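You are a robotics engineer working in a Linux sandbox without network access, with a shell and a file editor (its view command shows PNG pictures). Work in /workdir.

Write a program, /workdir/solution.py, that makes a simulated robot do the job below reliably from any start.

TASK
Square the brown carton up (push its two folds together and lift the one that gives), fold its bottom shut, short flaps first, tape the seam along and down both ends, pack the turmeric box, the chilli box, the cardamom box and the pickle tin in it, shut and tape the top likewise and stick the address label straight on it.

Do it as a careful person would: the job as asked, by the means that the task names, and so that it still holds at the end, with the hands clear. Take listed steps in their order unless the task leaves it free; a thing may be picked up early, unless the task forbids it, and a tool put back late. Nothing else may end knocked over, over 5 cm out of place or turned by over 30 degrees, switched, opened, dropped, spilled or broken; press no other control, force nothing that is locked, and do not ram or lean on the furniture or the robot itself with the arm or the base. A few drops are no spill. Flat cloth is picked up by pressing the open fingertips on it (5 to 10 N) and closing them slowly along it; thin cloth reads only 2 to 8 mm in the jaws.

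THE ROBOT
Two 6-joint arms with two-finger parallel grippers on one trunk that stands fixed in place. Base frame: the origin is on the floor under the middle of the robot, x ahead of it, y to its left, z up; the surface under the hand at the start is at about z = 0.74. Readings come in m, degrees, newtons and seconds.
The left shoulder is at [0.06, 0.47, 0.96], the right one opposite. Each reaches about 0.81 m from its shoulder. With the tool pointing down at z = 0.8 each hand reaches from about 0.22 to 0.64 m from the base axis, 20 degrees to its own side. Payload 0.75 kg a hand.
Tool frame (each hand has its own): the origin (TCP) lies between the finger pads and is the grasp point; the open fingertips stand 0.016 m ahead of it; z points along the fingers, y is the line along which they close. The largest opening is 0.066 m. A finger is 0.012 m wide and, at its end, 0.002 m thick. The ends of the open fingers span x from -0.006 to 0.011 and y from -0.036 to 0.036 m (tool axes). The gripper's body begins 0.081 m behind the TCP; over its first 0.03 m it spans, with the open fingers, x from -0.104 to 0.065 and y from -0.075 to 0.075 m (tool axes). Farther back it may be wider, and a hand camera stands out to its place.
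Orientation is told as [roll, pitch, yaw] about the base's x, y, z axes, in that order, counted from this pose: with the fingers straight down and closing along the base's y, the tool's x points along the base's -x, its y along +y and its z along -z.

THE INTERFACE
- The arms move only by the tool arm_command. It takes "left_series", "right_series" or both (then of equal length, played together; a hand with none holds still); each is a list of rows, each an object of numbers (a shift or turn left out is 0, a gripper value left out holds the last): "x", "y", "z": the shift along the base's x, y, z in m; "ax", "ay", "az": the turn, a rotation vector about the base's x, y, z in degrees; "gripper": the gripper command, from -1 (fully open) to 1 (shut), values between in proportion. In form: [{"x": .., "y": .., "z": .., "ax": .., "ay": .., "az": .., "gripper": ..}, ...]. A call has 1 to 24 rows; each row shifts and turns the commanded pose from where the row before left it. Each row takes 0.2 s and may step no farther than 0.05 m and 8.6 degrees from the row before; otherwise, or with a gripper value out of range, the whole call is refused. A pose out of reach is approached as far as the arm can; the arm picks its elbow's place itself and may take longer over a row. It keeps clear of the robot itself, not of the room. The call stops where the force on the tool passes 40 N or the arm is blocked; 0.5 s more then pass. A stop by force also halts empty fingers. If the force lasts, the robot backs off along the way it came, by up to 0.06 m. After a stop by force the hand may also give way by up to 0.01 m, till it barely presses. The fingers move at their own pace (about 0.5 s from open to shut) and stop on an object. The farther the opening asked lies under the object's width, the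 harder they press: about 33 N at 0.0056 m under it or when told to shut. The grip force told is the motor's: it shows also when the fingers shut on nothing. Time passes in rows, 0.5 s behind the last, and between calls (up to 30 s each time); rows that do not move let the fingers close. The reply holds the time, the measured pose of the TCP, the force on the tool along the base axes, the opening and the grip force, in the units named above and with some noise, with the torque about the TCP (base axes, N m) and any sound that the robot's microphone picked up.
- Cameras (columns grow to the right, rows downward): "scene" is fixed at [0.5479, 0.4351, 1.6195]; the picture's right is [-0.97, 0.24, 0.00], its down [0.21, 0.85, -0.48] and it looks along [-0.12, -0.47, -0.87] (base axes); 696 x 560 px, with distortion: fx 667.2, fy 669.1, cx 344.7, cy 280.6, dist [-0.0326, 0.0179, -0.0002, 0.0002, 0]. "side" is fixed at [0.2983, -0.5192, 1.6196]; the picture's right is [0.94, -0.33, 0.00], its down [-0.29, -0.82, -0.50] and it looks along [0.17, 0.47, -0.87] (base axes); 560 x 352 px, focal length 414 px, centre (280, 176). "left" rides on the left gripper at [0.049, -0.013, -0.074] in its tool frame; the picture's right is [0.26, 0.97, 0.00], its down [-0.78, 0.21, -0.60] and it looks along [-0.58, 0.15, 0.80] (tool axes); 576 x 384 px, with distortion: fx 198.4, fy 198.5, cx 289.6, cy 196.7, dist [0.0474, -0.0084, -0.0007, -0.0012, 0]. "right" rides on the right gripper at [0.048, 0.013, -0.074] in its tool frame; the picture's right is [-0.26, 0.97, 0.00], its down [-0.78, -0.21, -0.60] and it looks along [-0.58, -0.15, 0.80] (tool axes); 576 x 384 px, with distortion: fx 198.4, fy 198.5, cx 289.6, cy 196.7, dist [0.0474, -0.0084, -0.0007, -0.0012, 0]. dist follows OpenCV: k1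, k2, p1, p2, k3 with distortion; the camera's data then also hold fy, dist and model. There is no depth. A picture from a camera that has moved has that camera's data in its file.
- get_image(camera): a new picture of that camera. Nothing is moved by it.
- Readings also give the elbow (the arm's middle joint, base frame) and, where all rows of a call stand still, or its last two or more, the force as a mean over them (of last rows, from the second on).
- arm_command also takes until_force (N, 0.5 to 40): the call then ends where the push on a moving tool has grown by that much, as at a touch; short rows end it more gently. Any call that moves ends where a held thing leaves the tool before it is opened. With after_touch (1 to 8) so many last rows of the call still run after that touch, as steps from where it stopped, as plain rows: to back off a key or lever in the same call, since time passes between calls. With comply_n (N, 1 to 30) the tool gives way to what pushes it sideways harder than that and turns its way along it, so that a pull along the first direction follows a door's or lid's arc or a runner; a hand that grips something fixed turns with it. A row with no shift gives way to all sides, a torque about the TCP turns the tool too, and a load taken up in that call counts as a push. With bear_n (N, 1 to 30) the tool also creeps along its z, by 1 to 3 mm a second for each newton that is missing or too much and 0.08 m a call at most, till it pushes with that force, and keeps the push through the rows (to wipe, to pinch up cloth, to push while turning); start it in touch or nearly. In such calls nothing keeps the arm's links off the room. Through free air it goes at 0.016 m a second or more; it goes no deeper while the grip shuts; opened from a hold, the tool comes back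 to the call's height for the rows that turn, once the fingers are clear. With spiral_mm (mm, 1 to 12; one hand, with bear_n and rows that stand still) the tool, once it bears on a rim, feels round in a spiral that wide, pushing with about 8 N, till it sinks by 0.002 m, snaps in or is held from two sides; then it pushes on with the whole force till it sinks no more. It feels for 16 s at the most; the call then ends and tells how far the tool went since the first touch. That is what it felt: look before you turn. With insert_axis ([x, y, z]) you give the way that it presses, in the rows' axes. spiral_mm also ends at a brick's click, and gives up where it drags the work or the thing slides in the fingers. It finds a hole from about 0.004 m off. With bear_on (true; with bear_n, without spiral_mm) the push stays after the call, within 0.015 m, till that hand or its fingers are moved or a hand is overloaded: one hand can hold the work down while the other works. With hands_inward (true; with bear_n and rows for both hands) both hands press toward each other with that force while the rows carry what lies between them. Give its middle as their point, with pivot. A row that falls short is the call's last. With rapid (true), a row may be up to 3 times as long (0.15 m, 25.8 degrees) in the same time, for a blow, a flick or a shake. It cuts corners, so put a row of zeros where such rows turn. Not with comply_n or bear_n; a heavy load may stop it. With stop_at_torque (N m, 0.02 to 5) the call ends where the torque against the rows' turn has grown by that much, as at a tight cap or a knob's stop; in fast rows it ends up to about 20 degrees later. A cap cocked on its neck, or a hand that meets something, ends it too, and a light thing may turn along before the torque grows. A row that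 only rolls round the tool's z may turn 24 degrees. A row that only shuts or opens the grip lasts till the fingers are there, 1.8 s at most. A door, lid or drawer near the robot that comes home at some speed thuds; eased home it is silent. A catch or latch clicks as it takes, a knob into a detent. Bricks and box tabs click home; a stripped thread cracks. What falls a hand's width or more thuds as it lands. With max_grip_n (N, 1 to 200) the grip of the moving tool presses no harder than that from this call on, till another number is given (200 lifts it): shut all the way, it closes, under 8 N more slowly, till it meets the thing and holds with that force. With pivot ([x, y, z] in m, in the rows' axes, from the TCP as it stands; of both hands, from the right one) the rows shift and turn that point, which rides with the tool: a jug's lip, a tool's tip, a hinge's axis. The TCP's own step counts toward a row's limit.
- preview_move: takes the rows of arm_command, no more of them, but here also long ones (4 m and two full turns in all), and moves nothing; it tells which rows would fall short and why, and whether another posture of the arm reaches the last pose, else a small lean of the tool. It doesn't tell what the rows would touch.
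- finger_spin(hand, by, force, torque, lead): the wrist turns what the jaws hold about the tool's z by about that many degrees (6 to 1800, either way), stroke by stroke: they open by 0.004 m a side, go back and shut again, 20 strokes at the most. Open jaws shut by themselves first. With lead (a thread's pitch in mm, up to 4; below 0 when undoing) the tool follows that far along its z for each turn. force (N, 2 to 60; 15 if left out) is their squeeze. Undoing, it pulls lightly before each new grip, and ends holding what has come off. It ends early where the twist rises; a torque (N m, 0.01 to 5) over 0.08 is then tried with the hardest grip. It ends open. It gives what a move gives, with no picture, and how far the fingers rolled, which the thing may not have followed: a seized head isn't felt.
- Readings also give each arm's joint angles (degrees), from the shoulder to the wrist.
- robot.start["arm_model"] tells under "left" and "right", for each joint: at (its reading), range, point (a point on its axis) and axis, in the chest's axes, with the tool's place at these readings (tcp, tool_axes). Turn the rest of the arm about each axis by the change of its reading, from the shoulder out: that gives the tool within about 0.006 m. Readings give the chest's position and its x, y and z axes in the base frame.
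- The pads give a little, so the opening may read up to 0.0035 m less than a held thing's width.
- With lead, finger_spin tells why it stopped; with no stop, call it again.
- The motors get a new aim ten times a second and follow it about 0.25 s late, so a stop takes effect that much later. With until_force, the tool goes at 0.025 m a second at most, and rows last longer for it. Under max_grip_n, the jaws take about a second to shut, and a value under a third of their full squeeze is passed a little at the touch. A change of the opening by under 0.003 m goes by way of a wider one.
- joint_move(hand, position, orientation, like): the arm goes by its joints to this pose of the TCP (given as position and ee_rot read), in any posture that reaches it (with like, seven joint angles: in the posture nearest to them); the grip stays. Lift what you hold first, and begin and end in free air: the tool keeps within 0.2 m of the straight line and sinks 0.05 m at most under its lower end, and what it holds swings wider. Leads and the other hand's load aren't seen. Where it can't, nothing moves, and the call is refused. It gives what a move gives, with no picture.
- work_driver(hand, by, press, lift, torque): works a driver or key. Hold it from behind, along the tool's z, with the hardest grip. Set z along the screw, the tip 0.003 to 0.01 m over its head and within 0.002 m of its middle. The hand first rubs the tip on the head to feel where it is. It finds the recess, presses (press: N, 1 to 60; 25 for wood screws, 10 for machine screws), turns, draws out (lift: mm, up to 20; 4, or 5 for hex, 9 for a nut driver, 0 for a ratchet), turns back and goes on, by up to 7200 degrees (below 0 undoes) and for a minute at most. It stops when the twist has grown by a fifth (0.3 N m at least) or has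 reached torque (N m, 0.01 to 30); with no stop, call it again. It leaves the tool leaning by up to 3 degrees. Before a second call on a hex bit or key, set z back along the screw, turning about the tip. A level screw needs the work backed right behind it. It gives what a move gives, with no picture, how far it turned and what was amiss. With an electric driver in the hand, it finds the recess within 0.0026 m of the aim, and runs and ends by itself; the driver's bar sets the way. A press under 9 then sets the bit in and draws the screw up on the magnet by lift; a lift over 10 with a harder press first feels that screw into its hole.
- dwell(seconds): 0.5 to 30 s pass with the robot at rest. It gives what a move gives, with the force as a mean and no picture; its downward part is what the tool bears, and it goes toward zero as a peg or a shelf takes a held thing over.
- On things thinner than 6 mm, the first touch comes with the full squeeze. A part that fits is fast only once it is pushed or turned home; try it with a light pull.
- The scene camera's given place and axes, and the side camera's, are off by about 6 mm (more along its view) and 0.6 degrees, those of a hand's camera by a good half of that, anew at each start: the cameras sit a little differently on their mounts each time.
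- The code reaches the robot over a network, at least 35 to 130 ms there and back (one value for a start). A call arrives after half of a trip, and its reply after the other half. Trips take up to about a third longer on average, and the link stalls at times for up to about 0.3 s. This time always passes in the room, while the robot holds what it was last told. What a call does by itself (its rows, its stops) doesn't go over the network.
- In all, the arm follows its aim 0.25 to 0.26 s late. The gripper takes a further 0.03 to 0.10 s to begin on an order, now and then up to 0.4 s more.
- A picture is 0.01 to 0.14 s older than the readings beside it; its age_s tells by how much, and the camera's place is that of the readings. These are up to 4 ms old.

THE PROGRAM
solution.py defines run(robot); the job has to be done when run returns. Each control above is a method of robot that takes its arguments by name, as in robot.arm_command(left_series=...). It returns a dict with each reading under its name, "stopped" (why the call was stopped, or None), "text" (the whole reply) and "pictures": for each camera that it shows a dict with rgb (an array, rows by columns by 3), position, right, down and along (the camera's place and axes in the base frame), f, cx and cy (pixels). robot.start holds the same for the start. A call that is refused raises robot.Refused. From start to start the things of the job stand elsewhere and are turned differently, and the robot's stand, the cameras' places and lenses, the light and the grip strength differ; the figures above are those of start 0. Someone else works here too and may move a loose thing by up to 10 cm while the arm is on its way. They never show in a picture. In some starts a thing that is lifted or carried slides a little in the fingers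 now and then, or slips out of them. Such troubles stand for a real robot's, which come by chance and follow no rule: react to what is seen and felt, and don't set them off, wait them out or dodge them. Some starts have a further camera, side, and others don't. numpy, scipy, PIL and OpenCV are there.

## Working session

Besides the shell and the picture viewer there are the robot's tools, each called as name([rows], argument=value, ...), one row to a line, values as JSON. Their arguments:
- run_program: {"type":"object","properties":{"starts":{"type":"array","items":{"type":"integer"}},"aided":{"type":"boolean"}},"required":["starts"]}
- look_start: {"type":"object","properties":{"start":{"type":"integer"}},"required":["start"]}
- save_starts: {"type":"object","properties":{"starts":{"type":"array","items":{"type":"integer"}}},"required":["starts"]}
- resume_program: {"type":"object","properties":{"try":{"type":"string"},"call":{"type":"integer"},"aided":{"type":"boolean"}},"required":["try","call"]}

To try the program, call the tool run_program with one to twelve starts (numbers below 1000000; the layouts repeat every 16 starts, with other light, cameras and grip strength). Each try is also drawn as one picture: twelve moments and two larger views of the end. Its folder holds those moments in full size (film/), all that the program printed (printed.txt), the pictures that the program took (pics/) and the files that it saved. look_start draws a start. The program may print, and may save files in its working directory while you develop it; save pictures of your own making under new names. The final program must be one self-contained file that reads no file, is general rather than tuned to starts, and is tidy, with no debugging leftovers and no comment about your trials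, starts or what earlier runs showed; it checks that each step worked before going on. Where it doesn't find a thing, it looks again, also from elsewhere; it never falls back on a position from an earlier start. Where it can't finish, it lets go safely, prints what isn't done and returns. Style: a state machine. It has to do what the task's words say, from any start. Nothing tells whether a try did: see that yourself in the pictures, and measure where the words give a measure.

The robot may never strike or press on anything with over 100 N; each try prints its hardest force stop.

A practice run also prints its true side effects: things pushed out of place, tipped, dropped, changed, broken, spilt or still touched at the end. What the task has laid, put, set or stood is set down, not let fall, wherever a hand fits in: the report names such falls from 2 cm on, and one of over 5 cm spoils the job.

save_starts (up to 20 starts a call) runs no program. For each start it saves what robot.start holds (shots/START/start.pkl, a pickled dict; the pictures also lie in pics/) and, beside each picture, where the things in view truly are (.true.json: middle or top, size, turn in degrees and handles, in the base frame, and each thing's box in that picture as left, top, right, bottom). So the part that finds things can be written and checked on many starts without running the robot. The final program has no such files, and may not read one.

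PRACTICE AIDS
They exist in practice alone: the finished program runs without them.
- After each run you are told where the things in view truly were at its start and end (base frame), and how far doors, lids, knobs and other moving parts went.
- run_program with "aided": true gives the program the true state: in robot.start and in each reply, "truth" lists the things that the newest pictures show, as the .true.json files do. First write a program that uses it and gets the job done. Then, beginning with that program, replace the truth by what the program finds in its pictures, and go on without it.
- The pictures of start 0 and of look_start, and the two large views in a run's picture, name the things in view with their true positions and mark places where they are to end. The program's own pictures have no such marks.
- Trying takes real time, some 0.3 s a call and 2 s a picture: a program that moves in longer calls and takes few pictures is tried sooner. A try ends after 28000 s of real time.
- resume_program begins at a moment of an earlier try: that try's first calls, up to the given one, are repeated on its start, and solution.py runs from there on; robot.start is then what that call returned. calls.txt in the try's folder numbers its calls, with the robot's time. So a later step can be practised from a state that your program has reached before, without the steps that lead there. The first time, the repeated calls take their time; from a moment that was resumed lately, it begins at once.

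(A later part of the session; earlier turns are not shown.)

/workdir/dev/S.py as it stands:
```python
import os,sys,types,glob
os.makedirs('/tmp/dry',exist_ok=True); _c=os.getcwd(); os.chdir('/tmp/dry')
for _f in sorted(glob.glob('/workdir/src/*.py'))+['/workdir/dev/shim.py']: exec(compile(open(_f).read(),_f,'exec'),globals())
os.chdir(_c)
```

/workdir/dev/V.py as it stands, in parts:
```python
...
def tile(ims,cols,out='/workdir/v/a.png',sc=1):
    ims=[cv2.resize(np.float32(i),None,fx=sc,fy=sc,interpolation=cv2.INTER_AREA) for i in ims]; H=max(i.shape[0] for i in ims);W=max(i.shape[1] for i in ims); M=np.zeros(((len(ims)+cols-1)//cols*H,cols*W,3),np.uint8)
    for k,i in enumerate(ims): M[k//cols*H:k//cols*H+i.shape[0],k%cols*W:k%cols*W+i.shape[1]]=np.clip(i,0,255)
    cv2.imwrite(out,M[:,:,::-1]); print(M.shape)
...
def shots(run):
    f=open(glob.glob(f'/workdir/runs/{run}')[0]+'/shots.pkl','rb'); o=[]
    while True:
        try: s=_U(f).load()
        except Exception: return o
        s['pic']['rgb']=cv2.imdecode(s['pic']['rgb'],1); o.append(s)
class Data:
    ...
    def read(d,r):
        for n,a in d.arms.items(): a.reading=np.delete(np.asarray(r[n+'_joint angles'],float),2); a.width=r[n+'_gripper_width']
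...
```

```bash
cd /workdir && cat src/20_arms.py
```

```text
# ---------------------------------------------------------------- arms

WIDE = 0.066
FINGERTIP = vec(0.002, 0, 0.016)
PLATFORM = Box(vec(0, 0, 0.6), np.eye(3), vec(0.17, 0.7, 0.23))


class Goal(namedtuple("Goal", "place axes opening push", defaults=(None, None, None, NONE))):
    """Where an arm's working point is to go and the force it is to exert there; what is left out stays as it is."""

    def shifted(self, shift):
        return self._replace(place=self.place + shift)

    def pushing(self, force):
        return self._replace(push=force)


class Arm:
    """Kinematics of one arm, and what it was last told.

    True joint angles are the readings plus `offset`. Moves are planned in true
    angles and sent as the poses that the robot would read there.
    """
    ELBOW, FOREARM, HAND = vec(0.05955, 0, 0.3), 0.3, 0.1997
    LOW = vec(-170, -99, 33, -169, -100, -169)
    HIGH = vec(170, 65, 165, 169, 121, 169)
    OFFSET_SPREAD = vec(1.3, 0.6, 0.6, 2.7, 2.7, 2.7)
    FRICTION = vec(0.15, 0.85, 0.45, 0.05, 0.15, 0.15)  # how far each joint trails its aim
    STIFFNESS = np.radians(vec(50, 250, 227, 78, 60, 12))  # N m per degree

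    def __init__(self, name):
        self.name = name
        self.sign = 1 if name == "right" else -1
        self.shoulder = vec(0.06, -0.47 * self.sign, 0.96)
        self.offset = np.zeros(6)
        self.trailing = np.zeros(6)
        self.point, self.push = FINGERTIP, NONE
        self.reading = self.width = self.aim = self.told = None
        self.hold(None)

    def hold(self, thing, weight=0.0, balls=()):
        """Note what the hand holds, with balls round it in tool axes."""
        self.held, self.weight, self.load = thing, weight, np.reshape(balls, (-1, 4))

    def chain(self, q):
        """Elbow, wrist, TCP and tool axes."""
        upper = about_z(self.sign * q[0]) @ about_y(q[1])
        fore = upper @ about_y(q[2])
        axes = fore @ about_z(self.sign * q[3]) @ about_y(q[4]) @ about_z(self.sign * q[5])
        elbow = self.shoulder + upper @ self.ELBOW
        wrist = elbow + fore[:, 2] * self.FOREARM
        return elbow, wrist, wrist + axes[:, 2] * self.HAND, axes

    def pose(self, q):
        _, _, tcp, axes = self.chain(q)
        return Goal(tcp + axes @ self.point, axes)

    def postures(self, goal):
        """The joint angles, within their limits, that reach the goal."""
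        wrist = goal.place - goal.axes @ (self.point + UP * self.HAND) - self.shoulder
        upper = norm(self.ELBOW)
        crook = np.degrees(np.arctan2(self.ELBOW[0], self.ELBOW[2]))
        c = (wrist @ wrist - upper ** 2 - self.FOREARM ** 2) / (2 * upper * self.FOREARM)
        if abs(c) > 1:
            return []
        bend = np.degrees(np.arccos(c))
        lift = np.degrees(np.arctan2(norm(wrist[:2]), wrist[2])
                          - np.arctan2(self.FOREARM * sin(bend), upper + self.FOREARM * c))
        m = (about_z(bearing(wrist)) @ about_y(lift + bend)).T @ goal.axes
        pitch = np.degrees(np.arccos(np.clip(m[2, 2], -1, 1)))
        found = [vec(self.sign * bearing(wrist), lift - crook, bend + crook, self.sign * bearing(s * m[:, 2]),
                     s * pitch, self.sign * bearing(s * vec(-m[2, 0], m[2, 1]))) for s in (1, -1)]
        return [q for q in found if np.all((q - self.offset > self.LOW) & (q - self.offset < self.HIGH))]

    def follow(self, q, goal):
        """The posture for a goal near the pose at q, or None."""
        found = [p for p in self.postures(goal) if np.abs(p - q).max() < 60]
        return found[0] if found else None

    def balls(self, q, opening):
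        """Balls round the fingers, hand, load and forearm."""
        elbow, wrist, tcp, axes = self.chain(q)
        hand = np.vstack([hand_balls(opening), self.load])
        hand[:, :3] = tcp + hand[:, :3] @ axes.T
        return np.vstack([hand, np.c_[np.linspace(wrist, elbow, 7), np.full(7, 0.035)]])

    def room_along(self, path, boxes, bend=18, fitting=np.any):
        """The least gap to the boxes at the path's goals, in the best posture; -1 where it is out of reach."""
        def room(q):
            gaps = []
            for goal in path:
                q = self.follow(q, goal)
                if q is None or abs(q[4]) < bend:
                    return -1
                gaps.append(clearance(self.balls(q, path[0].opening or WIDE), boxes))
            return min(gaps)
        return max(map(room, filter(fitting, self.postures(path[0]))), default=-1)

    def first_possible(self, paths, boxes=()):
        """The first of the paths that the arm can follow from where it is, clear of any boxes.

        The robot keeps off its platform by the angles that it reads, so there those count too.
        """
        def clear(q):
            return (clearance(self.balls(q, self.width), boxes) > 0.004
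                    and clearance(self.balls(q - self.offset, self.width), [PLATFORM]) > 0.011)
        for path in paths:
            rows = plan_lines({self: path}, {self: self.aim})
            if rows and (not boxes or all(clear(row[self][0]) for row in rows)):
                return path
        raise Trouble("the %s arm does not reach" % self.name)

    def strain(self, q):
        """How far the joints yield to the push and to the load's weight."""
        def work(angles):
            _, _, tcp, axes = self.chain(angles)
            return (tcp + axes @ self.point) @ self.push + (tcp + axes @ self.point * 0.4)[2] * self.weight
        return np.degrees([work(q + d) - work(q - d) for d in np.eye(6) / 2]) / self.STIFFNESS

    @property
    def goal(self):
        return self.pose(self.aim)._replace(push=self.push)

    @property
    def hand(self):
        return Frame(*self.chain(self.reading + self.offset)[2:])

    @property
    def now(self):
        return self.pose(self.reading + self.offset)

    def by(self, shift, opening=None):
        return Goal(self.goal.place + shift, None, opening)

    def back(self, distance, opening=None):
        return self.by(-self.goal.axes[:, 2] * distance, opening)

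    def settle(self):
        """Take the readings as what the arm is being told; right only where it presses on nothing."""
        self.push = NONE
        self.told = self.chain(self.reading + self.FRICTION * self.trailing + self.strain(self.reading))[2:]

    def row(self, q, opening, push=NONE):
        """The row of arm_command that takes the arm on to the true angles q."""
        before = self.aim + self.strain(self.aim)
        self.aim, self.push = q, push
        q = q + self.strain(q)
        self.trailing = np.clip(self.trailing + (q - before) / 0.15, -1, 1)
        tcp, axes = self.chain(q - self.offset + self.FRICTION * self.trailing)[2:]
        shift, twist = tcp - self.told[0], rotvec(axes @ self.told[1].T)
        shift *= 0.0499 / max(0.0499, norm(shift))
        twist *= 8.55 / max(8.55, norm(twist))
        self.told = self.told[0] + shift, turn(twist) @ self.told[1]
        row = dict(zip(("x", "y", "z", "ax", "ay", "az"), map(float, np.r_[shift, twist])))
        if opening is not None:
            row["gripper"] = float(np.clip(1 - 2 * opening / WIDE, -1, 1))
        return row


def hand_balls(opening):
    half = opening / 2
    side = [(x, half + r, z, r) for z, r, xs in ((0.012, 0.003, (-0.003, 0.008)), (-0.005, 0.004, (-0.008, 0.01)),
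                                                 (-0.025, 0.007, (-0.011, 0.012)), (-0.05, 0.011, (-0.017, 0.017)))
            for x in xs] + [(0, 0.058, -0.095, 0.017), (0, 0.03, -0.095, 0.022)]
    middle = [(0.054, 0.013, -0.087, 0.012), (0.054, -0.013, -0.087, 0.012), (-0.081, 0, -0.105, 0.027),
              (-0.045, 0, -0.12, 0.02), (0, 0, -0.115, 0.033), (0, 0, -0.155, 0.033)]
    return np.array(side + [(x, -y, z, r) for x, y, z, r in side] + middle)


def between(start, end, part):
    return Goal(start.place + (end.place - start.place) * part,
                turn(rotvec(end.axes @ start.axes.T) * part) @ start.axes, end.opening,
                start.push + (end.push - start.push) * part)


def completed(goal, before):
    if goal.place is None:
        goal = goal._replace(place=before.place, push=before.push)
    return goal._replace(axes=before.axes) if goal.axes is None else goal


def carried(goal, middle, *stages):
    """The goals of a hand on a thing that makes each (shift, turn about its middle) in turn."""
    path = [goal]
    for shift, twist in stages:
        count = int(norm(twist) / 6) + 1
        part = turn(twist / count)
        for _ in range(count):
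            place, axes, _, push = path[-1]
            path.append(Goal(middle + part @ (place - middle) + shift / count, part @ axes, None, part @ push))
            middle = middle + shift / count
    return path[1:]


def plan_lines(paths, starts, step=0.035):
    """Rows of {arm: (angles, opening)} along straight lines through the goals, the arms in step.

    Gives None where a line leaves the arm's reach.
    """
    rows, q, pushes = [], dict(starts), {arm: arm.push for arm in paths}
    for k in range(max(map(len, paths.values()))):
        legs = {}
        for arm, path in paths.items():
            start = arm.pose(q[arm])._replace(push=pushes[arm])
            legs[arm] = start, completed(path[k] if k < len(path) else Goal(), start)
            pushes[arm] = legs[arm][1].push
        count = 1.0
        for arm, (start, end) in legs.items():
            length, angle = norm(end.place - start.place), norm(rotvec(end.axes @ start.axes.T))
            count = max(count, length / step, angle / 7, (length + np.radians(angle) * norm(arm.point)) / 0.04,
                        norm(end.push - start.push) / 3)
        done, stride = 0.0, 1 / np.ceil(count)
        while done < 1 - 1e-6:
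            for share in (1, 1 / 2, 1 / 4, 1 / 8, 1 / 16):
                part = min(1.0, done + stride * share)
                new = {arm: arm.follow(q[arm], between(*legs[arm], part)) for arm in paths}
                if all(p is not None and np.abs(p - q[arm]).max() < 12 for arm, p in new.items()):
                    break
            else:
                return None
            done, q = part, new
            rows.append({arm: (q[arm], *between(*legs[arm], part)[2:]) for arm in paths})
    return rows


def plan_swing(arm, postures):
    """Joint angles, row by row, straight from each posture to the next."""
    rows = []
    for start, end in zip(postures, postures[1:]):
        poses = [arm.chain(q)[2:] for q in np.linspace(start, end, 9)]
        pace = max(max(norm(b[0] - a[0]) / 0.042, norm(rotvec(b[1] @ a[1].T)) / 7.5) for a, b in zip(poses, poses[1:]))
        rows += list(np.linspace(start, end, int(max(8 * pace, np.abs(end - start).max() / 11)) + 2)[1:])
    return rows


class Body:
    """Both arms, moved through the robot's controls."""
    REST = vec(5, -35, 105, 0, 80, 0)

    def __init__(self, robot, obstacles):
        self.robot = robot
        self.obstacles = obstacles
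        self.left, self.right = self.arms = Arm("left"), Arm("right")
        self.heard = ""
        self.take(robot.start)
        for arm in self.arms:
            self.start_afresh(arm)

    def take(self, reply):
        for arm in self.arms:
            arm.reading = np.delete(np.asarray(reply[arm.name + "_joint angles"], float), 2)
            arm.width = reply[arm.name + "_gripper_width"]
        self.time = reply["t"]
        self.heard += str(reply.get("heard") or "")

    @staticmethod
    def start_afresh(arm):
        arm.settle()
        arm.aim = arm.reading + arm.offset

    def play(self, rows, **options):
        """Send planned rows; tells whether they ran to their end."""
        for first in range(0, len(rows), 24):
            part, began = rows[first:first + 24], self.time
            series = {arm.name + "_series": [arm.row(*row[arm]) for row in part] for arm in part[0]}
            reply = self.robot.arm_command(**series, **options)
            self.take(reply)
            if reply["stopped"] or self.time - began < 0.2 * len(part):
                for arm in part[0]:
                    self.start_afresh(arm)
                return False
        return True

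    def move(self, left=None, right=None, step=0.035, may_stop=False, **options):
        """Go along straight lines through a goal, or a list of goals, for either hand."""
        paths = {arm: [path] if isinstance(path, Goal) else path
                 for arm, path in zip(self.arms, (left, right)) if path is not None}
        rows = plan_lines(paths, {arm: arm.aim for arm in paths}, step)
        if rows is None:
            raise Trouble("a move leads out of reach")
        ended = self.play(rows, **options)
        if not ended and not may_stop:
            raise Trouble("a move was stopped")
        return ended

    def move_one(self, arm, path, **options):
        return self.move(**{arm.name: path}, **options)

    def retreat(self, arm, *paths):
        """Follow the first of these paths that is in reach, as far as it goes."""
        self.move_one(arm, arm.first_possible([*paths, [arm.by(NONE)]]), step=0.015, may_stop=True)

    def correct(self, *arms):
        """In free air, take out what the hands have come to rest beside their goals."""
        for _ in range(2):
            off = [arm for arm in arms if norm(arm.now.place - arm.goal.place) > 0.0025]
            for arm in arms:
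                arm.settle()
            if not off:
                return
            goals = {arm.name: arm.goal for arm in off}
            for arm in off:
                self.start_afresh(arm)
            self.move(**goals)

    def room(self, arm, q, opening):
        """How near the arm in this posture comes to things or to the other arm."""
        other = self.right if arm is self.left else self.left
        mine, theirs = arm.balls(q, opening), other.balls(other.aim, other.width)
        gaps = np.linalg.norm(mine[:, None, :3] - theirs[:, :3], axis=2) - mine[:, 3:] - theirs[:, 3]
        return min(clearance(mine, self.obstacles()), float(gaps.min()) - 0.015)

    def free_way(self, arm, end, opening):
        """Joint angles, row by row, of the shortest way to a posture that keeps clear, if need be back and up first."""
        def ways_out(q):
            place, axes = arm.pose(q)[:2]
            inwards, back = unit((arm.shoulder - place) * vec(1, 1, 0)), -axes[:, 2] * 0.06

            def moved(shift):
                near = (arm.follow(q, Goal(place + shift + inwards * nearer, axes)) for nearer in (0, 0.05, 0.1))
                return next((p for p in near if p is not None), q + vec(0, -110 * shift[2], 0, 0, 0, 0))
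            return [[q], [q, moved(back)]] + [way for up in (0.06, 0.13, 0.22) for way in
                                              ([q, moved(UP * up)], [q, moved(back), moved(back + UP * up)])]

        @lru_cache(maxsize=None)
        def spare_between(*postures):
            """The room beyond what is wanted, which is the more the farther the hand is from both ends."""
            spare = 1.0
            for q in plan_swing(arm, np.array(postures)):
                room = self.room(arm, q, opening) / (2 if abs(q[4]) < 14 else 1)
                wanted = min(0.04, *(there + norm(arm.pose(q).place - place) / 6 for place, there in ends))
                spare = min(spare, room - wanted if room > least else -1)
            return spare
        ends = [(arm.pose(q).place, self.room(arm, q, opening)) for q in (arm.aim, end)]
        least, best = min(0.01, *(there for _, there in ends)) - 0.005, (-1, None)
        ways = [out + middle + home[::-1] for out, middle, home in product(ways_out(arm.aim), ([], [self.REST]), ways_out(end))]
        for way in sorted(ways, key=lambda postures: np.linalg.norm(np.diff(postures, axis=0), axis=1).sum()):
            spare = min(spare_between(tuple(a), tuple(b)) for a, b in zip(way, way[1:]))
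            if spare > best[0] + 0.002:
                best = spare, way
            if spare > -0.005:
                break
        if best[1] is None:
            raise Trouble("no free way for the %s arm" % arm.name)
        return plan_swing(arm, best[1])

    def swing(self, arm, end, opening=None):
        """Go through free air to a posture."""
        way = self.free_way(arm, end, max(arm.width, opening or 0))
        bent = np.array([abs(q[4] - arm.offset[4]) > 14 for q in way])
        for rows in np.split(way, np.flatnonzero(np.diff(bent)) + 1):
            if abs(rows[0][4] - arm.offset[4]) <= 14:
                self.by_joints(arm, rows[-1])
            elif not self.play([{arm: (q, opening)} for q in rows]):
                raise Trouble("the %s arm was stopped on its way" % arm.name)
        arm.settle()

    def swing_both(self, *ends):
        """Take both arms at once, in an upward bow, to postures high over the table and each on its own side."""
        count = max(len(plan_swing(arm, [arm.aim, end])) for arm, end in zip(self.arms, ends))
        bow = vec(0, -min(count * 0.6, 12), 0, 0, 0, 0)
        rows = [{arm: (arm.aim + (end - arm.aim) * part + bow * sin(180 * part), None if arm.held else WIDE)
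                 for arm, end in zip(self.arms, ends)} for part in np.linspace(0, 1, int(count * 1.2) + 2)[1:]]
        if not self.play(rows + rows[-1:]):
            raise Trouble("an arm was stopped on its way")

    def by_joints(self, arm, q):
        """Go straight to a posture by the joints, as the wrist must where it is nearly stretched."""
        tcp, axes = arm.chain(q - arm.offset)[2:]
        told = Rotation.from_matrix(axes @ np.diag([-1.0, 1, -1])).as_euler("xyz", degrees=True)
        self.take(self.robot.joint_move(hand=arm.name, position=tcp.tolist(), orientation=told.tolist(),
                                        like=np.insert(q - arm.offset, 2, 0).tolist()))
        arm.aim, arm.told = q, (tcp, axes)

    def choose(self, arm, paths, touching, fitting=np.any):
        """The first path, with its starting posture, that keeps the wrist bent and meets nothing but `touching`.

        Failing that, the one that comes nearest to it; None if none can be followed.
        """
        best, boxes = None, self.obstacles(touching, "table")
        for path in paths:
            for q in sorted(filter(fitting, arm.postures(path[0])), key=lambda p: np.abs(p - arm.aim).sum()):
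                postures = [row[arm][0] for row in plan_lines({arm: path}, {arm: q}) or ()]
                room = min((clearance(arm.balls(p, path[0].opening or arm.width), boxes) for p in postures), default=-1)
                if room > -0.016:
                    lack = max(18 - min(abs(p[4]) for p in postures), 0) + max(0.004 - room, 0) * 3000
                    if not lack:
                        return path, q
                    if best is None or lack < best[0] - 1:
                        best = lack, path, q
        return best and best[1:]

    def approach(self, arm, paths, touching="carton", fitting=np.any):
        """Go through free air to the start of the best of these paths, and give that path."""
        chosen = self.choose(arm, paths, touching, fitting)
        if not chosen:
            raise Trouble("the %s arm has no way to the %s" % (arm.name, touching))
        path, q = chosen
        self.swing(arm, q, path[0].opening)
        self.correct(arm)
        return path

    def rest(self, *arms):
        for arm in arms:
            if np.abs(arm.aim - self.REST).max() > 10:
                self.swing(arm, self.REST)
```

```bash
cd /workdir && ls runs | tail -20; grep -n "==\|XX\|!!" runs/068_start56/log.txt | tail -30; awk '/== label/{f=1} f' runs/068_start56/log.txt | head -50 | cut -c1-260
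```

```text
064_start26
064_start27
065_start23
066_start20
067_start26
068_start28
068_start29
068_start30
068_start31
068_start32
068_start33
068_start34
068_start36
068_start39
068_start43
068_start56
068_start58
069_start33
070_start33
071_start33
182:== turn call 321 t 518.3 cpu 50
193:== pack call 347 t 571.1 cpu 53
207:== pack call 372 t 607.3 cpu 55
218:== pack call 390 t 631.3 cpu 55
231:== pack call 413 t 666.5 cpu 57
242:== pack call 429 t 689.1 cpu 58
256:== pack call 455 t 726.2 cpu 60
267:== pack call 471 t 749.4 cpu 60
280:== pack call 492 t 782.6 cpu 62
281:== place_carton call 492 t 782.6 cpu 62
292:== place_carton call 516 t 810.4 cpu 64
293:== shut call 516 t 810.4 cpu 64
329:== tape call 577 t 890.6 cpu 69
372:== check_tape call 653 t 1008.3 cpu 72
384:== label call 663 t 1024.8 cpu 80
396:  XX Trouble('the label is not in the jaws') ['label:2191', 'stick_label:2033']
397:== recover call 687 t 1055.3 cpu 81
402:== label call 715 t 1090.3 cpu 96
405:  XX Trouble('the feeder is not in sight') ['label:2190', 'take_label:2004', 'reach_one:1294', 'reach:1286', 'see:1271']
406:== recover call 721 t 1110.8 cpu 96
410:== label call 745 t 1136.0 cpu 112
413:  XX Trouble('the feeder is not in sight') ['label:2190', 'take_label:2004', 'reach_one:1294', 'reach:1286', 'see:1271']
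414:== recover call 751 t 1156.9 cpu 112
418:== label call 775 t 1182.4 cpu 126
421:  XX Trouble('the feeder is not in sight') ['label:2190', 'take_label:2004', 'reach_one:1294', 'reach:1286', 'see:1271']
422:== recover call 781 t 1202.3 cpu 127
426:== label call 805 t 1227.7 cpu 142
429:  XX Trouble('the feeder is not in sight') ['label:2190', 'take_label:2004', 'reach_one:1294', 'reach:1286', 'see:1271']
430:== recover call 811 t 1248.2 cpu 142
431:== END call 811 t 1248.2
== label call 663 t 1024.8 cpu 80
   a 665 take_label:2004 l (544 47 912) e(2 -2 0) [40 37 68 1 41 1] 10.2s
  see 668 feeder moved 0.7 Feeder (572 22) yaw -10.8 sup 0.81 n 149 doubt (5 3) cpu 0.0  | true (572 28 815) y-100.0 t0
   a 673 take_label:2006 l (496 38 819) e(1 1 2) [51 46 103 31 -46 -105] 8.9s
   m 674 take_label:2007 | l (529 31 815) e(-1 1 -2) F[-7 6 5] w30.0 q5=-40 T-0.16
   m 675 take_label:2008 | l (532 29 824) e(2 -1 7) F[-10 8 7] w0.1 q5=-41 T-0.12
   m 676 take_label:2009 | l (495 39 891) e(4 1 4) F[6 -6 -7] w0.0 q5=-38 T-0.03
  take_label 676 None cpu 0.6
   a 678 stick_label:2028 r (429 -220 1007) e(1 0 0) [18 17 81 38 86 -101] 2.3s
   a 680 stick_label:2029 l (390 -137 928) e(2 -1 1) [51 43 79 -67 -33 -34] 3.5s
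  see 684 carton moved 1.2 Carton (438 -146) yaw 25.5 corner 93.2 flaps [90 91 90 93] sup 0.76 n 302 doubt (3 7) cpu 0.1  | true (517 -101 792) y-64.0 t90 btf=90 ftf=90 ltf=90 lw=88 rtf=91
  see_label 687 Fit(values=array([ 0.0069, -0.0086, -0.0006, -4.8978, -9.6527]), doubt=array([0.0009, 0.0015, 0.0016, 1.327 , 0.9321]), support=0.2529411764705882, count=43) cpu 0.1
  XX Trouble('the label is not in the jaws') ['label:2191', 'stick_label:2033']
== recover call 687 t 1055.3 cpu 81
   m 689 let_go:2219 | r (427 -219 1006) e(0 0 -1) F[3 1 1] w65.7 q5=85 T-0.09
   m 690 retreat:434 | r (447 -254 1061) e(2 2 -3) F[-10 -2 -3] w65.7 q5=98 T-0.12
   m 691 let_go:2219 | l (390 -135 927) e(2 1 0) F[9 -10 -5] w19.9 q5=-32 T-0.04
   m 692 retreat:434 | l (378 -69 950) e(-3 0 5) F[6 -8 -2] w19.9 q5=-38 T-0.09
== label call 715 t 1090.3 cpu 96
   a 718 take_label:2004 l (542 48 913) e(0 -1 1) [40 37 68 2 40 1] 20.5s
  see 721 feeder NOT SURE Feeder (463 114) yaw 2.2 sup 0.23 n 23 doubt (12 19) cpu 0.2  | true (439 64 740) y-114.0 t0
  XX Trouble('the feeder is not in sight') ['label:2190', 'take_label:2004', 'reach_one:1294', 'reach:1286', 'see:1271']
== recover call 721 t 1110.8 cpu 96
   m 723 let_go:2219 | r (324 -448 1152) e(1 -1 -2) F[1 -1 2] w65.7 q5=78 T-0.06
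   m 724 let_go:2219 | l (542 48 914) e(0 -1 2) F[12 -9 -1] w65.9 q5=40 T0.08
   m 725 retreat:434 | l (511 72 972) e(-1 -3 3) F[10 -8 0] w65.9 q5=44 T0.10
== label call 745 t 1136.0 cpu 112
   a 748 take_label:2004 l (544 49 913) e(2 1 1) [40 37 68 2 40 0] 20.9s
  see 751 feeder NOT SURE Feeder (730 -133) yaw -48.6 sup 0.26 n 33 doubt (28 31) cpu 0.2  | true (439 64 740) y-114.0 t0
  XX Trouble('the feeder is not in sight') ['label:2190', 'take_label:2004', 'reach_one:1294', 'reach:1286', 'see:1271']
== recover call 751 t 1156.9 cpu 112
   m 753 let_go:2219 | r (324 -448 1153) e(0 -1 -2) F[2 0 2] w65.7 q5=78 T-0.05
   m 754 let_go:2219 | l (543 51 912) e(2 2 0) F[7 -6 -2] w65.9 q5=40 T0.07
   m 755 retreat:434 | l (514 78 972) e(3 3 3) F[9 -10 0] w65.9 q5=43 T-0.07
== label call 775 t 1182.4 cpu 126
   a 778 take_label:2004 l (544 46 914) e(2 -3 2) [40 37 67 1 41 1] 19.9s
  see 781 feeder NOT SURE Feeder (720 73) yaw -3.3 sup 0.19 n 30 doubt (13 36) cpu 0.2  | true (439 64 740) y-114.0 t0
  XX Trouble('the feeder is not in sight') ['label:2190', 'take_label:2004', 'reach_one:1294', 'reach:1286', 'see:1271']
== recover call 781 t 1202.3 cpu 127
   m 783 let_go:2219 | r (325 -449 1152) e(1 -2 -2) F[1 -1 1] w65.7 q5=78 T-0.07
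   m 784 let_go:2219 | l (544 47 914) e(2 -2 2) F[7 -6 0] w65.9 q5=40 T0.13
   m 785 retreat:434 | l (514 71 968) e(3 -4 -1) F[9 -9 0] w65.9 q5=44 T-0.07
== label call 805 t 1227.7 cpu 142
   a 808 take_label:2004 l (542 47 913) e(1 -1 2) [40 37 68 1 41 1] 20.5s
  see 811 feeder NOT SURE Feeder (731 -134) yaw -48.4 sup 0.25 n 32 doubt (31 35) cpu 0.2  | true (439 64 740) y-114.0 t0
  XX Trouble('the feeder is not in sight') ['label:2190', 'take_label:2004', 'reach_one:1294', 'reach:1286', 'see:1271']
== recover call 811 t 1248.2 cpu 142
== END call 811 t 1248.2
```

```bash
cd /workdir && awk '/== turn/{f=1} f' runs/068_start28/log.txt | head -30 | cut -c1-300; echo; awk '/== turn/{f=1} f' runs/068_start29/log.txt | head -22 | cut -c1-300; cat dev/J.py
```

```text
== turn call 309 t 468.8 cpu 33
   a 314 carry_carton:1571 l (343 -57 855) e(-1 -2 3) [61 38 110 -6 -46 2] 14.4s
   a 317 carry_carton:1571 r (481 -329 852) e(0 1 0) [-1 43 80 43 90 47] 8.0s
  see 321 carton moved 1.3 Carton (412 -194) yaw 26.2 corner 89.7 flaps [87 89 84 87] sup 0.75 n 461 doubt (2 4) cpu 0.9  | true (339 -230 876) y-63.0 t90 bbf=90 fbf=90 lbf=90 lw=88 rbf=91
   m 322 carry_carton:1572 | l (354 -83 851) e(-3 0 -1) F[-7 12 3] w60.1 q5=-41 T0.13 | r (467 -305 852) e(-1 -1 1) F[6 -5 -5] w60.1 q5=86 T0.06
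   m 324 carry_carton:1573 | l (439 -95 853) e(-1 1 -8) F[-10 17 2] w60.1 q5=-45 T-0.11 | r (441 -348 865) e(1 -4 5) F[0 -8 -5] w59.8 q5=67 T0.10
   m 325 carry_carton:1575 | l (436 -74 805) e(-4 2 -6) F[10 -11 -5] w60.1 q5=-42 T-0.06 | r (438 -364 812) e(-2 0 2) F[-7 2 3] w59.8 q5=61 T0.12
   m 326 carry_carton:1576 | l (436 -53 827) e(-4 1 -5) F[9 -9 -4] w60.1 q5=-43 T-0.04 | r (441 -386 835) e(1 -1 3) F[0 1 -5] w59.8 q5=65 T-0.07
  see 330 carton moved 11.7 Carton (445 -225) yaw 2.0 corner 87.6 flaps [2 0 1 1] sup 0.43 n 255 doubt (5 5) cpu 0.9  | true (491 -218 915) y-89.0 t180 bbf=90 fbf=90 lbf=89 lw=88 rbf=89
== pack call 333 t 519.7 cpu 35
   a 337 lift_good:1331 r (284 65 808) e(0 -3 -5) [68 37 85 -2 29 0] 9.6s
  see 340 chilli box moved 1.7 Good (292 92) yaw 427.2 sup 0.89 n 166 doubt (3 5) cpu 0.0  | true (296 92 757) y-112.0 t0
   m 341 lift_good:1335 | r (287 79 777) e(-2 -5 -5) F[-3 -11 3] w65.8 q5=27 T-0.05
   m 343 lift_good:1337 | r (290 87 751) e(1 3 4) F[0 -1 3] w65.8 q5=23 T0.04
   m 344 lift_good:1338 | r (290 88 751) e(1 5 5) F[1 4 4] w49.2 q5=22 T0.03
   m 345 lift_good:1344 | r (287 86 812) e(-1 2 0) F[0 -1 -7] w49.2 q5=31 T0.04
   a 348 put_inside:1426 r (478 -180 958) e(-1 -3 -4) [30 10 101 22 36 -84] 5.6s
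  see 352 carton moved 3.4 Carton (447 -222) yaw 2.1 corner 88.0 flaps [0 -1 1 2] sup 0.48 n 216 doubt (5 5) cpu 0.9  | true (491 -218 915) y-89.0 t180 bbf=90 fbf=90 lbf=89 lw=88
   a 354 put_inside:1426 r (480 -174 960) e(-1 0 -2) [30 11 100 21 37 -84] 3.1s
   m 355 put_inside:1427 | r (489 -166 935) e(9 8 44) F[-5 -6 29] w49.7 q5=25 T0.19
  !! arm_command 356 547.8 stopped in row 2 (right hand): the force on the tool passed its limit at 43 N (the readings are from after the stop); the commanded pose is now the me | 
  XX Trouble('a move was stopped') ['pack:2179', 'put_inside:1428', 'correct:447', 'move:426']
== recover call 356 t 547.8 cpu 37
   m 358 let_go:2219 | l (320 447 1150) e(-4 0 -4) F[-2 -1 -3] w66.2 q5=80 T-0.05
   m 359 retreat:434 | r (499 -163 1134) e(6 3 3) F[-10 -6 -8] w51.1 q5=59 T-0.06
   a 362 put_down:1349 r (291 84 796) e(2 0 0) [69 42 79 -3 30 0] 4.8s
   m 363 put_down:1350 | r (292 87 751) e(4 3 6) F[1 0 3] w51.1 q5=23 T-0.04
   m 364 put_down:1353 | r (290 84 746) e(1 1 1) F[-3 -8 4] w66.3 q5=23 T0.09
   m 365 put_down:1354 | r (291 84 813) e(3 0 1) F[0 -1 -4] w66.3 q5=31 T-0.05
   m 366 let_go:2219 | r (292 85 814) e(3 1 2) F[0 -1 -5] w66.3 q5=31 T0.02

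== turn call 247 t 372.5 cpu 32
   a 251 carry_carton:1571 l (348 -53 856) e(2 0 0) [61 38 111 4 -44 0] 13.6s
   a 254 carry_carton:1571 r (497 -322 855) e(0 -1 -1) [-2 47 71 48 96 50] 7.5s
  see 258 carton moved 4.0 Carton (423 -187) yaw 27.9 corner 87.9 flaps [92 90 88 92] sup 0.69 n 283 doubt (3 4) cpu 1.0  | true (341 -228 876) y-61.0 t90 bbf=90 fbf=90 lbf=90 lw=87 rbf=93
   a 261 carry_carton:1571 l (351 -49 854) e(1 1 -2) [59 38 111 0 -43 2] 3.6s
   a 262 carry_carton:1571 r (496 -322 857) e(1 1 1) [-2 46 74 48 95 49] 0.8s
   m 263 carry_carton:1572 | l (363 -77 853) e(-1 1 -3) F[-7 14 2] w59.4 q5=-38 T0.09 | r (482 -301 854) e(1 -5 -2) F[14 -7 -4] w60.0 q5=91 T-0.02
   m 265 carry_carton:1573 | l (441 -91 854) e(1 5 -11) F[-9 17 0] w59.4 q5=-43 T-0.11 | r (442 -349 869) e(2 -5 4) F[0 -8 -3] w59.8 q5=70 T0.04
   m 266 carry_carton:1575 | l (441 -76 807) e(1 0 -7) F[13 -12 -4] w59.4 q5=-41 T-0.05 | r (439 -365 815) e(-1 -1 0) F[-5 0 2] w59.8 q5=64 T0.17
   m 267 carry_carton:1576 | l (440 -55 831) e(0 0 -5) F[10 -10 -4] w59.4 q5=-41 T-0.02 | r (441 -386 839) e(1 -1 3) F[0 1 -5] w59.8 q5=68 T-0.05
  see 271 carton moved 9.0 Carton (443 -225) yaw -1.5 corner 91.6 flaps [0 1 0 1] sup 0.75 n 320 doubt (4 3) cpu 0.1  | true (524 -222 792) y-92.0 t90 bbf=90 fbf=90 lbf=89 lw=87 rbf=89
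== pack call 274 t 423.5 cpu 34
   a 278 lift_good:1331 l (352 120 820) e(2 0 0) [49 30 92 2 61 54] 4.9s
  see 281 turmeric box moved 1.1 Good (352 121) yaw 4.3 sup 0.84 n 113 doubt (4 3) cpu 0.0  | true (346 120 757) y4.0 t0
   m 282 lift_good:1335 | l (351 124 783) e(1 3 -2) F[0 -2 3] w65.8 q5=55 T-0.05
   m 284 lift_good:1337 | l (349 122 749) e(-1 1 -1) F[2 -1 2] w65.8 q5=50 T-0.01
   m 285 lift_good:1338 | l (348 122 749) e(-2 2 -1) F[1 -1 7] w49.5 q5=50 T-0.10
   m 286 lift_good:1344 | l (348 120 814) e(-2 0 -1) F[0 1 -6] w49.5 q5=59 T0.02
   a 288 put_down:1349 l (412 21 801) e(0 -1 1) [51 55 48 2 79 56] 2.1s
   m 289 put_down:1350 | l (413 20 750) e(1 -2 2) F[2 -2 3] w49.5 q5=72 T-0.06
   m 290 put_down:1353 | l (412 21 748) e(0 -1 -1) F[0 -2 2] w65.5 q5=72 T-0.01
   m 291 put_down:1354 | l (414 20 817) e(2 -3 2) F[5 -6 -3] w65.5 q5=81 T0.04
exec(open('/workdir/dev/V.py').read())
def job_of(s):
    class R: start=start_of(s); Refused=Exception
    global JOB
    JOB=j=Job(Rec(R)); j.things,j.table,off=_U(open('/workdir/dev/layouts.pkl','rb')).load()[s%16]
    for a,o in zip(j.arms,off): a.offset=o; a.aim=Body.REST
    return j
def ck(run,c=None):
    global JOB
    fs=sorted(glob.glob(f'/workdir/runs/{run}/ck_*.pkl'),key=lambda f:int(f.split('ck_')[1][:-4])); f=fs[-1] if c is None else f'/workdir/runs/{run}/ck_{c}.pkl'
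    JOB=j=_U(open(f,'rb')).load()[1]; return j
def views_of(run,j,a,b):
    o=[]
    for s in shots(run):
        if a<=s['call']<=b:
            for arm in j.arms: arm.reading=np.delete(np.asarray(s['read'][arm.name+'_joint angles'],float),2); arm.width=s['read'][arm.name+'_gripper_width']
            v=View(j.eyes.cameras[s['camera']],s['pic']); v.call=s['call']; v.truth={t['name']:t for t in s['truth'] or []}; o.append(v)
    return o
def logline(run,pat): return [l for l in open(f'/workdir/runs/{run}/log.txt') if pat in l]
def ck_after(run,c):
    cs=sorted(int(f.split('ck_')[1][:-4]) for f in glob.glob(f'/workdir/runs/{run}/ck_*.pkl')); return ck(run,next((k for k in cs if k>=c),cs[-1]))
def faces(run,c,px=1000):
    """rectified right end | top | left end from the views up to call c"""
    j=ck_after(run,c); V=views_of(run,j,c-len(j.eyes.cameras)+1,c); C=j.carton; e=(C.LENGTH+C.BOARD)/2; T=np.arange(-.07,.07,1/px); o=[]
    for P,n in (([(-e,u) for u in np.arange(-.09,.004,1/px)],-C.along),([(a,.006) for a in np.arange(-e,e,1/px)],UP),([(e,u) for u in np.arange(.004,-.09,-1/px)],C.along)):
        G=np.array([C.at(a,0,u) for a,u in P])[None]+T[:,None,None]*C.across
        v=max(V,key=lambda v:unit(v.place-G.mean((0,1)))@n*v.holds(v.project(G)).mean()); im=v.colours(v.project(G)); o+=[im*150/np.median(im[...,0]),np.full((len(T),3,3),255.)]
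    return np.hstack(o)
```

```bash
cd /workdir && cat dev/V.py | head -60; cat > /tmp/a.py <<'E'
exec(open('/workdir/dev/J.py').read())
S=[s for s in shots('068_start56') if 666<=s['call']<=687]
for s in S:
    t=[t for t in s['truth'] or [] if 'label' in t['name']]
    print(s['call'],s['camera'],[(x['name'],{k:v for k,v in x.items() if k not in('name','box')}) for x in t])
from PIL import Image
ims=[s['pic']['rgb'] for s in S if s['call']>=681]
tile(ims,3)
E
python3 /tmp/a.py
```

```text
exec(open('/workdir/dev/S.py').read())
def start_of(s): return pickle.load(open(f'/workdir/shots/{s}/start.pkl','rb'))
def truth_of(s):
    T={}
    for ss in (s,s%16,s%16+16):
        for f in glob.glob(f'/workdir/shots/{ss}/pics/*.true.json'):
            for t in json.load(open(f))['things']: T.setdefault(t['name'],t)
    return T
PAL={'table':(90,90,90),'dark':(0,0,0),'steel':(0,200,200),'card':(170,120,60),'tape':(255,130,0),'red':(255,0,0),'yellow':(255,255,0),'green':(0,255,0),'blue':(0,0,255)}
def classes(v,kinds=('table','steel','dark','card','tape','red','yellow','green','blue')):
    o=np.full(v.rgb.shape,200.,np.float32)
    for k in kinds: a=v.likeness(k,v.rgb)[...,None]; o=o*(1-a)+a*vec(*PAL[k])
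    return o
def tile(ims,cols,out='/workdir/v/a.png',sc=1):
    ims=[cv2.resize(np.float32(i),None,fx=sc,fy=sc,interpolation=cv2.INTER_AREA) for i in ims]; H=max(i.shape[0] for i in ims);W=max(i.shape[1] for i in ims); M=np.zeros(((len(ims)+cols-1)//cols*H,cols*W,3),np.uint8)
    for k,i in enumerate(ims): M[k//cols*H:k//cols*H+i.shape[0],k%cols*W:k%cols*W+i.shape[1]]=np.clip(i,0,255)
    cv2.imwrite(out,M[:,:,::-1]); print(M.shape)
def draw(v,solids,reach=.004,sc=2,crop=None):
    im=np.uint8(255*(np.clip(cv2.resize(v.rgb,None,fx=sc,fy=sc,interpolation=cv2.INTER_CUBIC),0,255)/255)**.8).copy(); P=v.project(v.outline(solids)[2])
    for p in P: cv2.circle(im,tuple(np.int32((p+.5)*sc)),1,(0,0,255),-1)
    for p in v.find_edges(solids,reach).pixels: cv2.circle(im,tuple(np.int32((p+.5)*sc)),1,(255,0,255),-1)
    if crop and len(P):
        c=(P.min(0)+P.max(0))/2*sc; h=max(np.ptp(P,axis=0).max()*sc/2+15*sc,30); im=cv2.resize(cv2.getRectSubPix(im,(int(2*h),int(2*h)),tuple(map(float,c))),(crop,crop),interpolation=cv2.INTER_AREA)
    elif crop: im=cv2.resize(im,(crop,crop),interpolation=cv2.INTER_AREA)
    return im
def true_things(s):
    T=truth_of(s); o={}
    t=T.get('brown carton')
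    if t: c=vec(*t['centre']); yaw=t['yaw']+90; b=c-heading(yaw+90)*.12
    else: t=T['brown carton left wall']; yaw=wrap(bearing(vec(*t['centre'])-T['brown carton back wall']['centre'])-90); b=vec(*t['centre'])-heading(yaw+90)*.155
    o['flat']=Flat(b[0],b[1],yaw,.74)
    for n in GOODS: t=T[n]; o[n]=Good(*t['centre'][:2],t['yaw'],.74,n)
    t=T['address label']; o['feeder']=Feeder(*t['centre'][:2],t['yaw']+90,.74)
    return o
def shots(run):
    f=open(glob.glob(f'/workdir/runs/{run}')[0]+'/shots.pkl','rb'); o=[]
    while True:
        try: s=_U(f).load()
        except Exception: return o
        s['pic']['rgb']=cv2.imdecode(s['pic']['rgb'],1); o.append(s)
class Data:
    """views of a recorded run"""
    def __init__(d,run):
        d.S=shots(run); d.start=s=int(run.split('start')[1]); d.T={}; f=glob.glob(f'/workdir/runs/{run}/start.pkl')
        class R: start=start_of(0)
        d.body=Body(R,None); d.eyes=Eyes(d.body); d.arms={a.name:a for a in d.body.arms}; d.cams=d.eyes.cameras; d.first=[]; d.views=[]
        for s in d.S:
            d.read(s['read']); v=View(d.cams[s['camera']],s['pic']); v.truth={t['name']:t for t in s['truth'] or []}; v.call=s['call']; v.read=s['read']; d.views.append(v); d.T.update(v.truth)
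    def read(d,r):
        for n,a in d.arms.items(): a.reading=np.delete(np.asarray(r[n+'_joint angles'],float),2); a.width=r[n+'_gripper_width']
def crop(v,p,r,n=160):
    c=v.project(np.array([p]))[0]; h=r*v.focal[0]/max((p-v.place)@v.axes[:,2],.02)
    if not v.holds(c,0) or (p-v.place)@v.axes[:,2]<.02: return None
    return cv2.resize(cv2.getRectSubPix(np.uint8(v.rgb),(int(2*h)+1,)*2,tuple(map(float,c))),(n,n),interpolation=cv2.INTER_CUBIC)
def calibrated(run):
    d=Data(run); O,C,W=pickle.load(open('/workdir/dev/cal.pkl','rb'))[d.start]
    for n in O: d.arms[n].offset=O[n]
    for n in C: d.cams[n].seat=C[n]; d.cams[n].white=W[n]
    for v in d.views+d.first: v.locate()
    return d
666 left [('address label', {'centre': [0.572, 0.028, 0.815], 'size': [0.076, 0.114, 0.0], 'yaw': -100.0, 'tilt': 0, 'foot_top_z': [0.814, 0.816]}), ('label feeder', {'centre': [0.598, 0.023, 0.777], 'size': [0.12, 0.118, 0.075], 'yaw': -100.0, 'tilt': 0, 'foot_top_z': [0.74, 0.815]})]
667 scene [('address label', {'centre': [0.572, 0.028, 0.815], 'size': [0.076, 0.114, 0.0], 'yaw': -100.0, 'tilt': 0, 'foot_top_z': [0.814, 0.816]}), ('label feeder', {'centre': [0.598, 0.023, 0.777], 'size': [0.12, 0.118, 0.075], 'yaw': -100.0, 'tilt': 0, 'foot_top_z': [0.74, 0.815]})]
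668 side [('address label', {'centre': [0.572, 0.028, 0.815], 'size': [0.076, 0.114, 0.0], 'yaw': -100.0, 'tilt': 0, 'foot_top_z': [0.814, 0.816]}), ('label feeder', {'centre': [0.598, 0.023, 0.777], 'size': [0.12, 0.118, 0.075], 'yaw': -100.0, 'tilt': 0, 'foot_top_z': [0.74, 0.815]})]
681 left [('address label', {'centre': [0.41, -0.166, 0.907], 'size': [0.076, 0.114, 0.0], 'yaw': -156.0, 'tilt': 29, 'foot_top_z': [0.88, 0.933]}), ('label feeder', {'centre': [0.598, 0.023, 0.777], 'size': [0.12, 0.118, 0.075], 'yaw': -100.0, 'tilt': 0, 'foot_top_z': [0.74, 0.815]})]
682 right [('address label', {'centre': [0.41, -0.166, 0.906], 'size': [0.076, 0.114, 0.0], 'yaw': -156.0, 'tilt': 30, 'foot_top_z': [0.879, 0.933]}), ('label feeder', {'centre': [0.598, 0.023, 0.777], 'size': [0.12, 0.118, 0.075], 'yaw': -100.0, 'tilt': 0, 'foot_top_z': [0.74, 0.815]})]
683 scene [('address label', {'centre': [0.41, -0.166, 0.906], 'size': [0.076, 0.114, 0.0], 'yaw': -156.0, 'tilt': 31, 'foot_top_z': [0.878, 0.933]}), ('label feeder', {'centre': [0.598, 0.023, 0.777], 'size': [0.12, 0.118, 0.075], 'yaw': -100.0, 'tilt': 0, 'foot_top_z': [0.74, 0.815]})]
684 side [('address label', {'centre': [0.41, -0.166, 0.906], 'size': [0.076, 0.114, 0.0], 'yaw': -156.0, 'tilt': 31, 'foot_top_z': [0.878, 0.933]}), ('label feeder', {'centre': [0.598, 0.023, 0.777], 'size': [0.12, 0.118, 0.075], 'yaw': -100.0, 'tilt': 0, 'foot_top_z': [0.74, 0.815]})]
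685 right [('address label', {'centre': [0.41, -0.166, 0.906], 'size': [0.076, 0.114, 0.0], 'yaw': -156.0, 'tilt': 31, 'foot_top_z': [0.878, 0.933]}), ('label feeder', {'centre': [0.598, 0.023, 0.777], 'size': [0.12, 0.118, 0.075], 'yaw': -100.0, 'tilt': 0, 'foot_top_z': [0.74, 0.815]})]
686 scene [('address label', {'centre': [0.41, -0.166, 0.906], 'size': [0.076, 0.114, 0.0], 'yaw': -156.0, 'tilt': 31, 'foot_top_z': [0.878, 0.933]}), ('label feeder', {'centre': [0.598, 0.023, 0.777], 'size': [0.12, 0.118, 0.075], 'yaw': -100.0, 'tilt': 0, 'foot_top_z': [0.74, 0.815]})]
687 side [('address label', {'centre': [0.41, -0.166, 0.906], 'size': [0.076, 0.114, 0.0], 'yaw': -156.0, 'tilt': 31, 'foot_top_z': [0.878, 0.933]}), ('label feeder', {'centre': [0.598, 0.023, 0.777], 'size': [0.12, 0.118, 0.075], 'yaw': -100.0, 'tilt': 0, 'foot_top_z': [0.74, 0.815]})]
(1680, 2088, 3)
```

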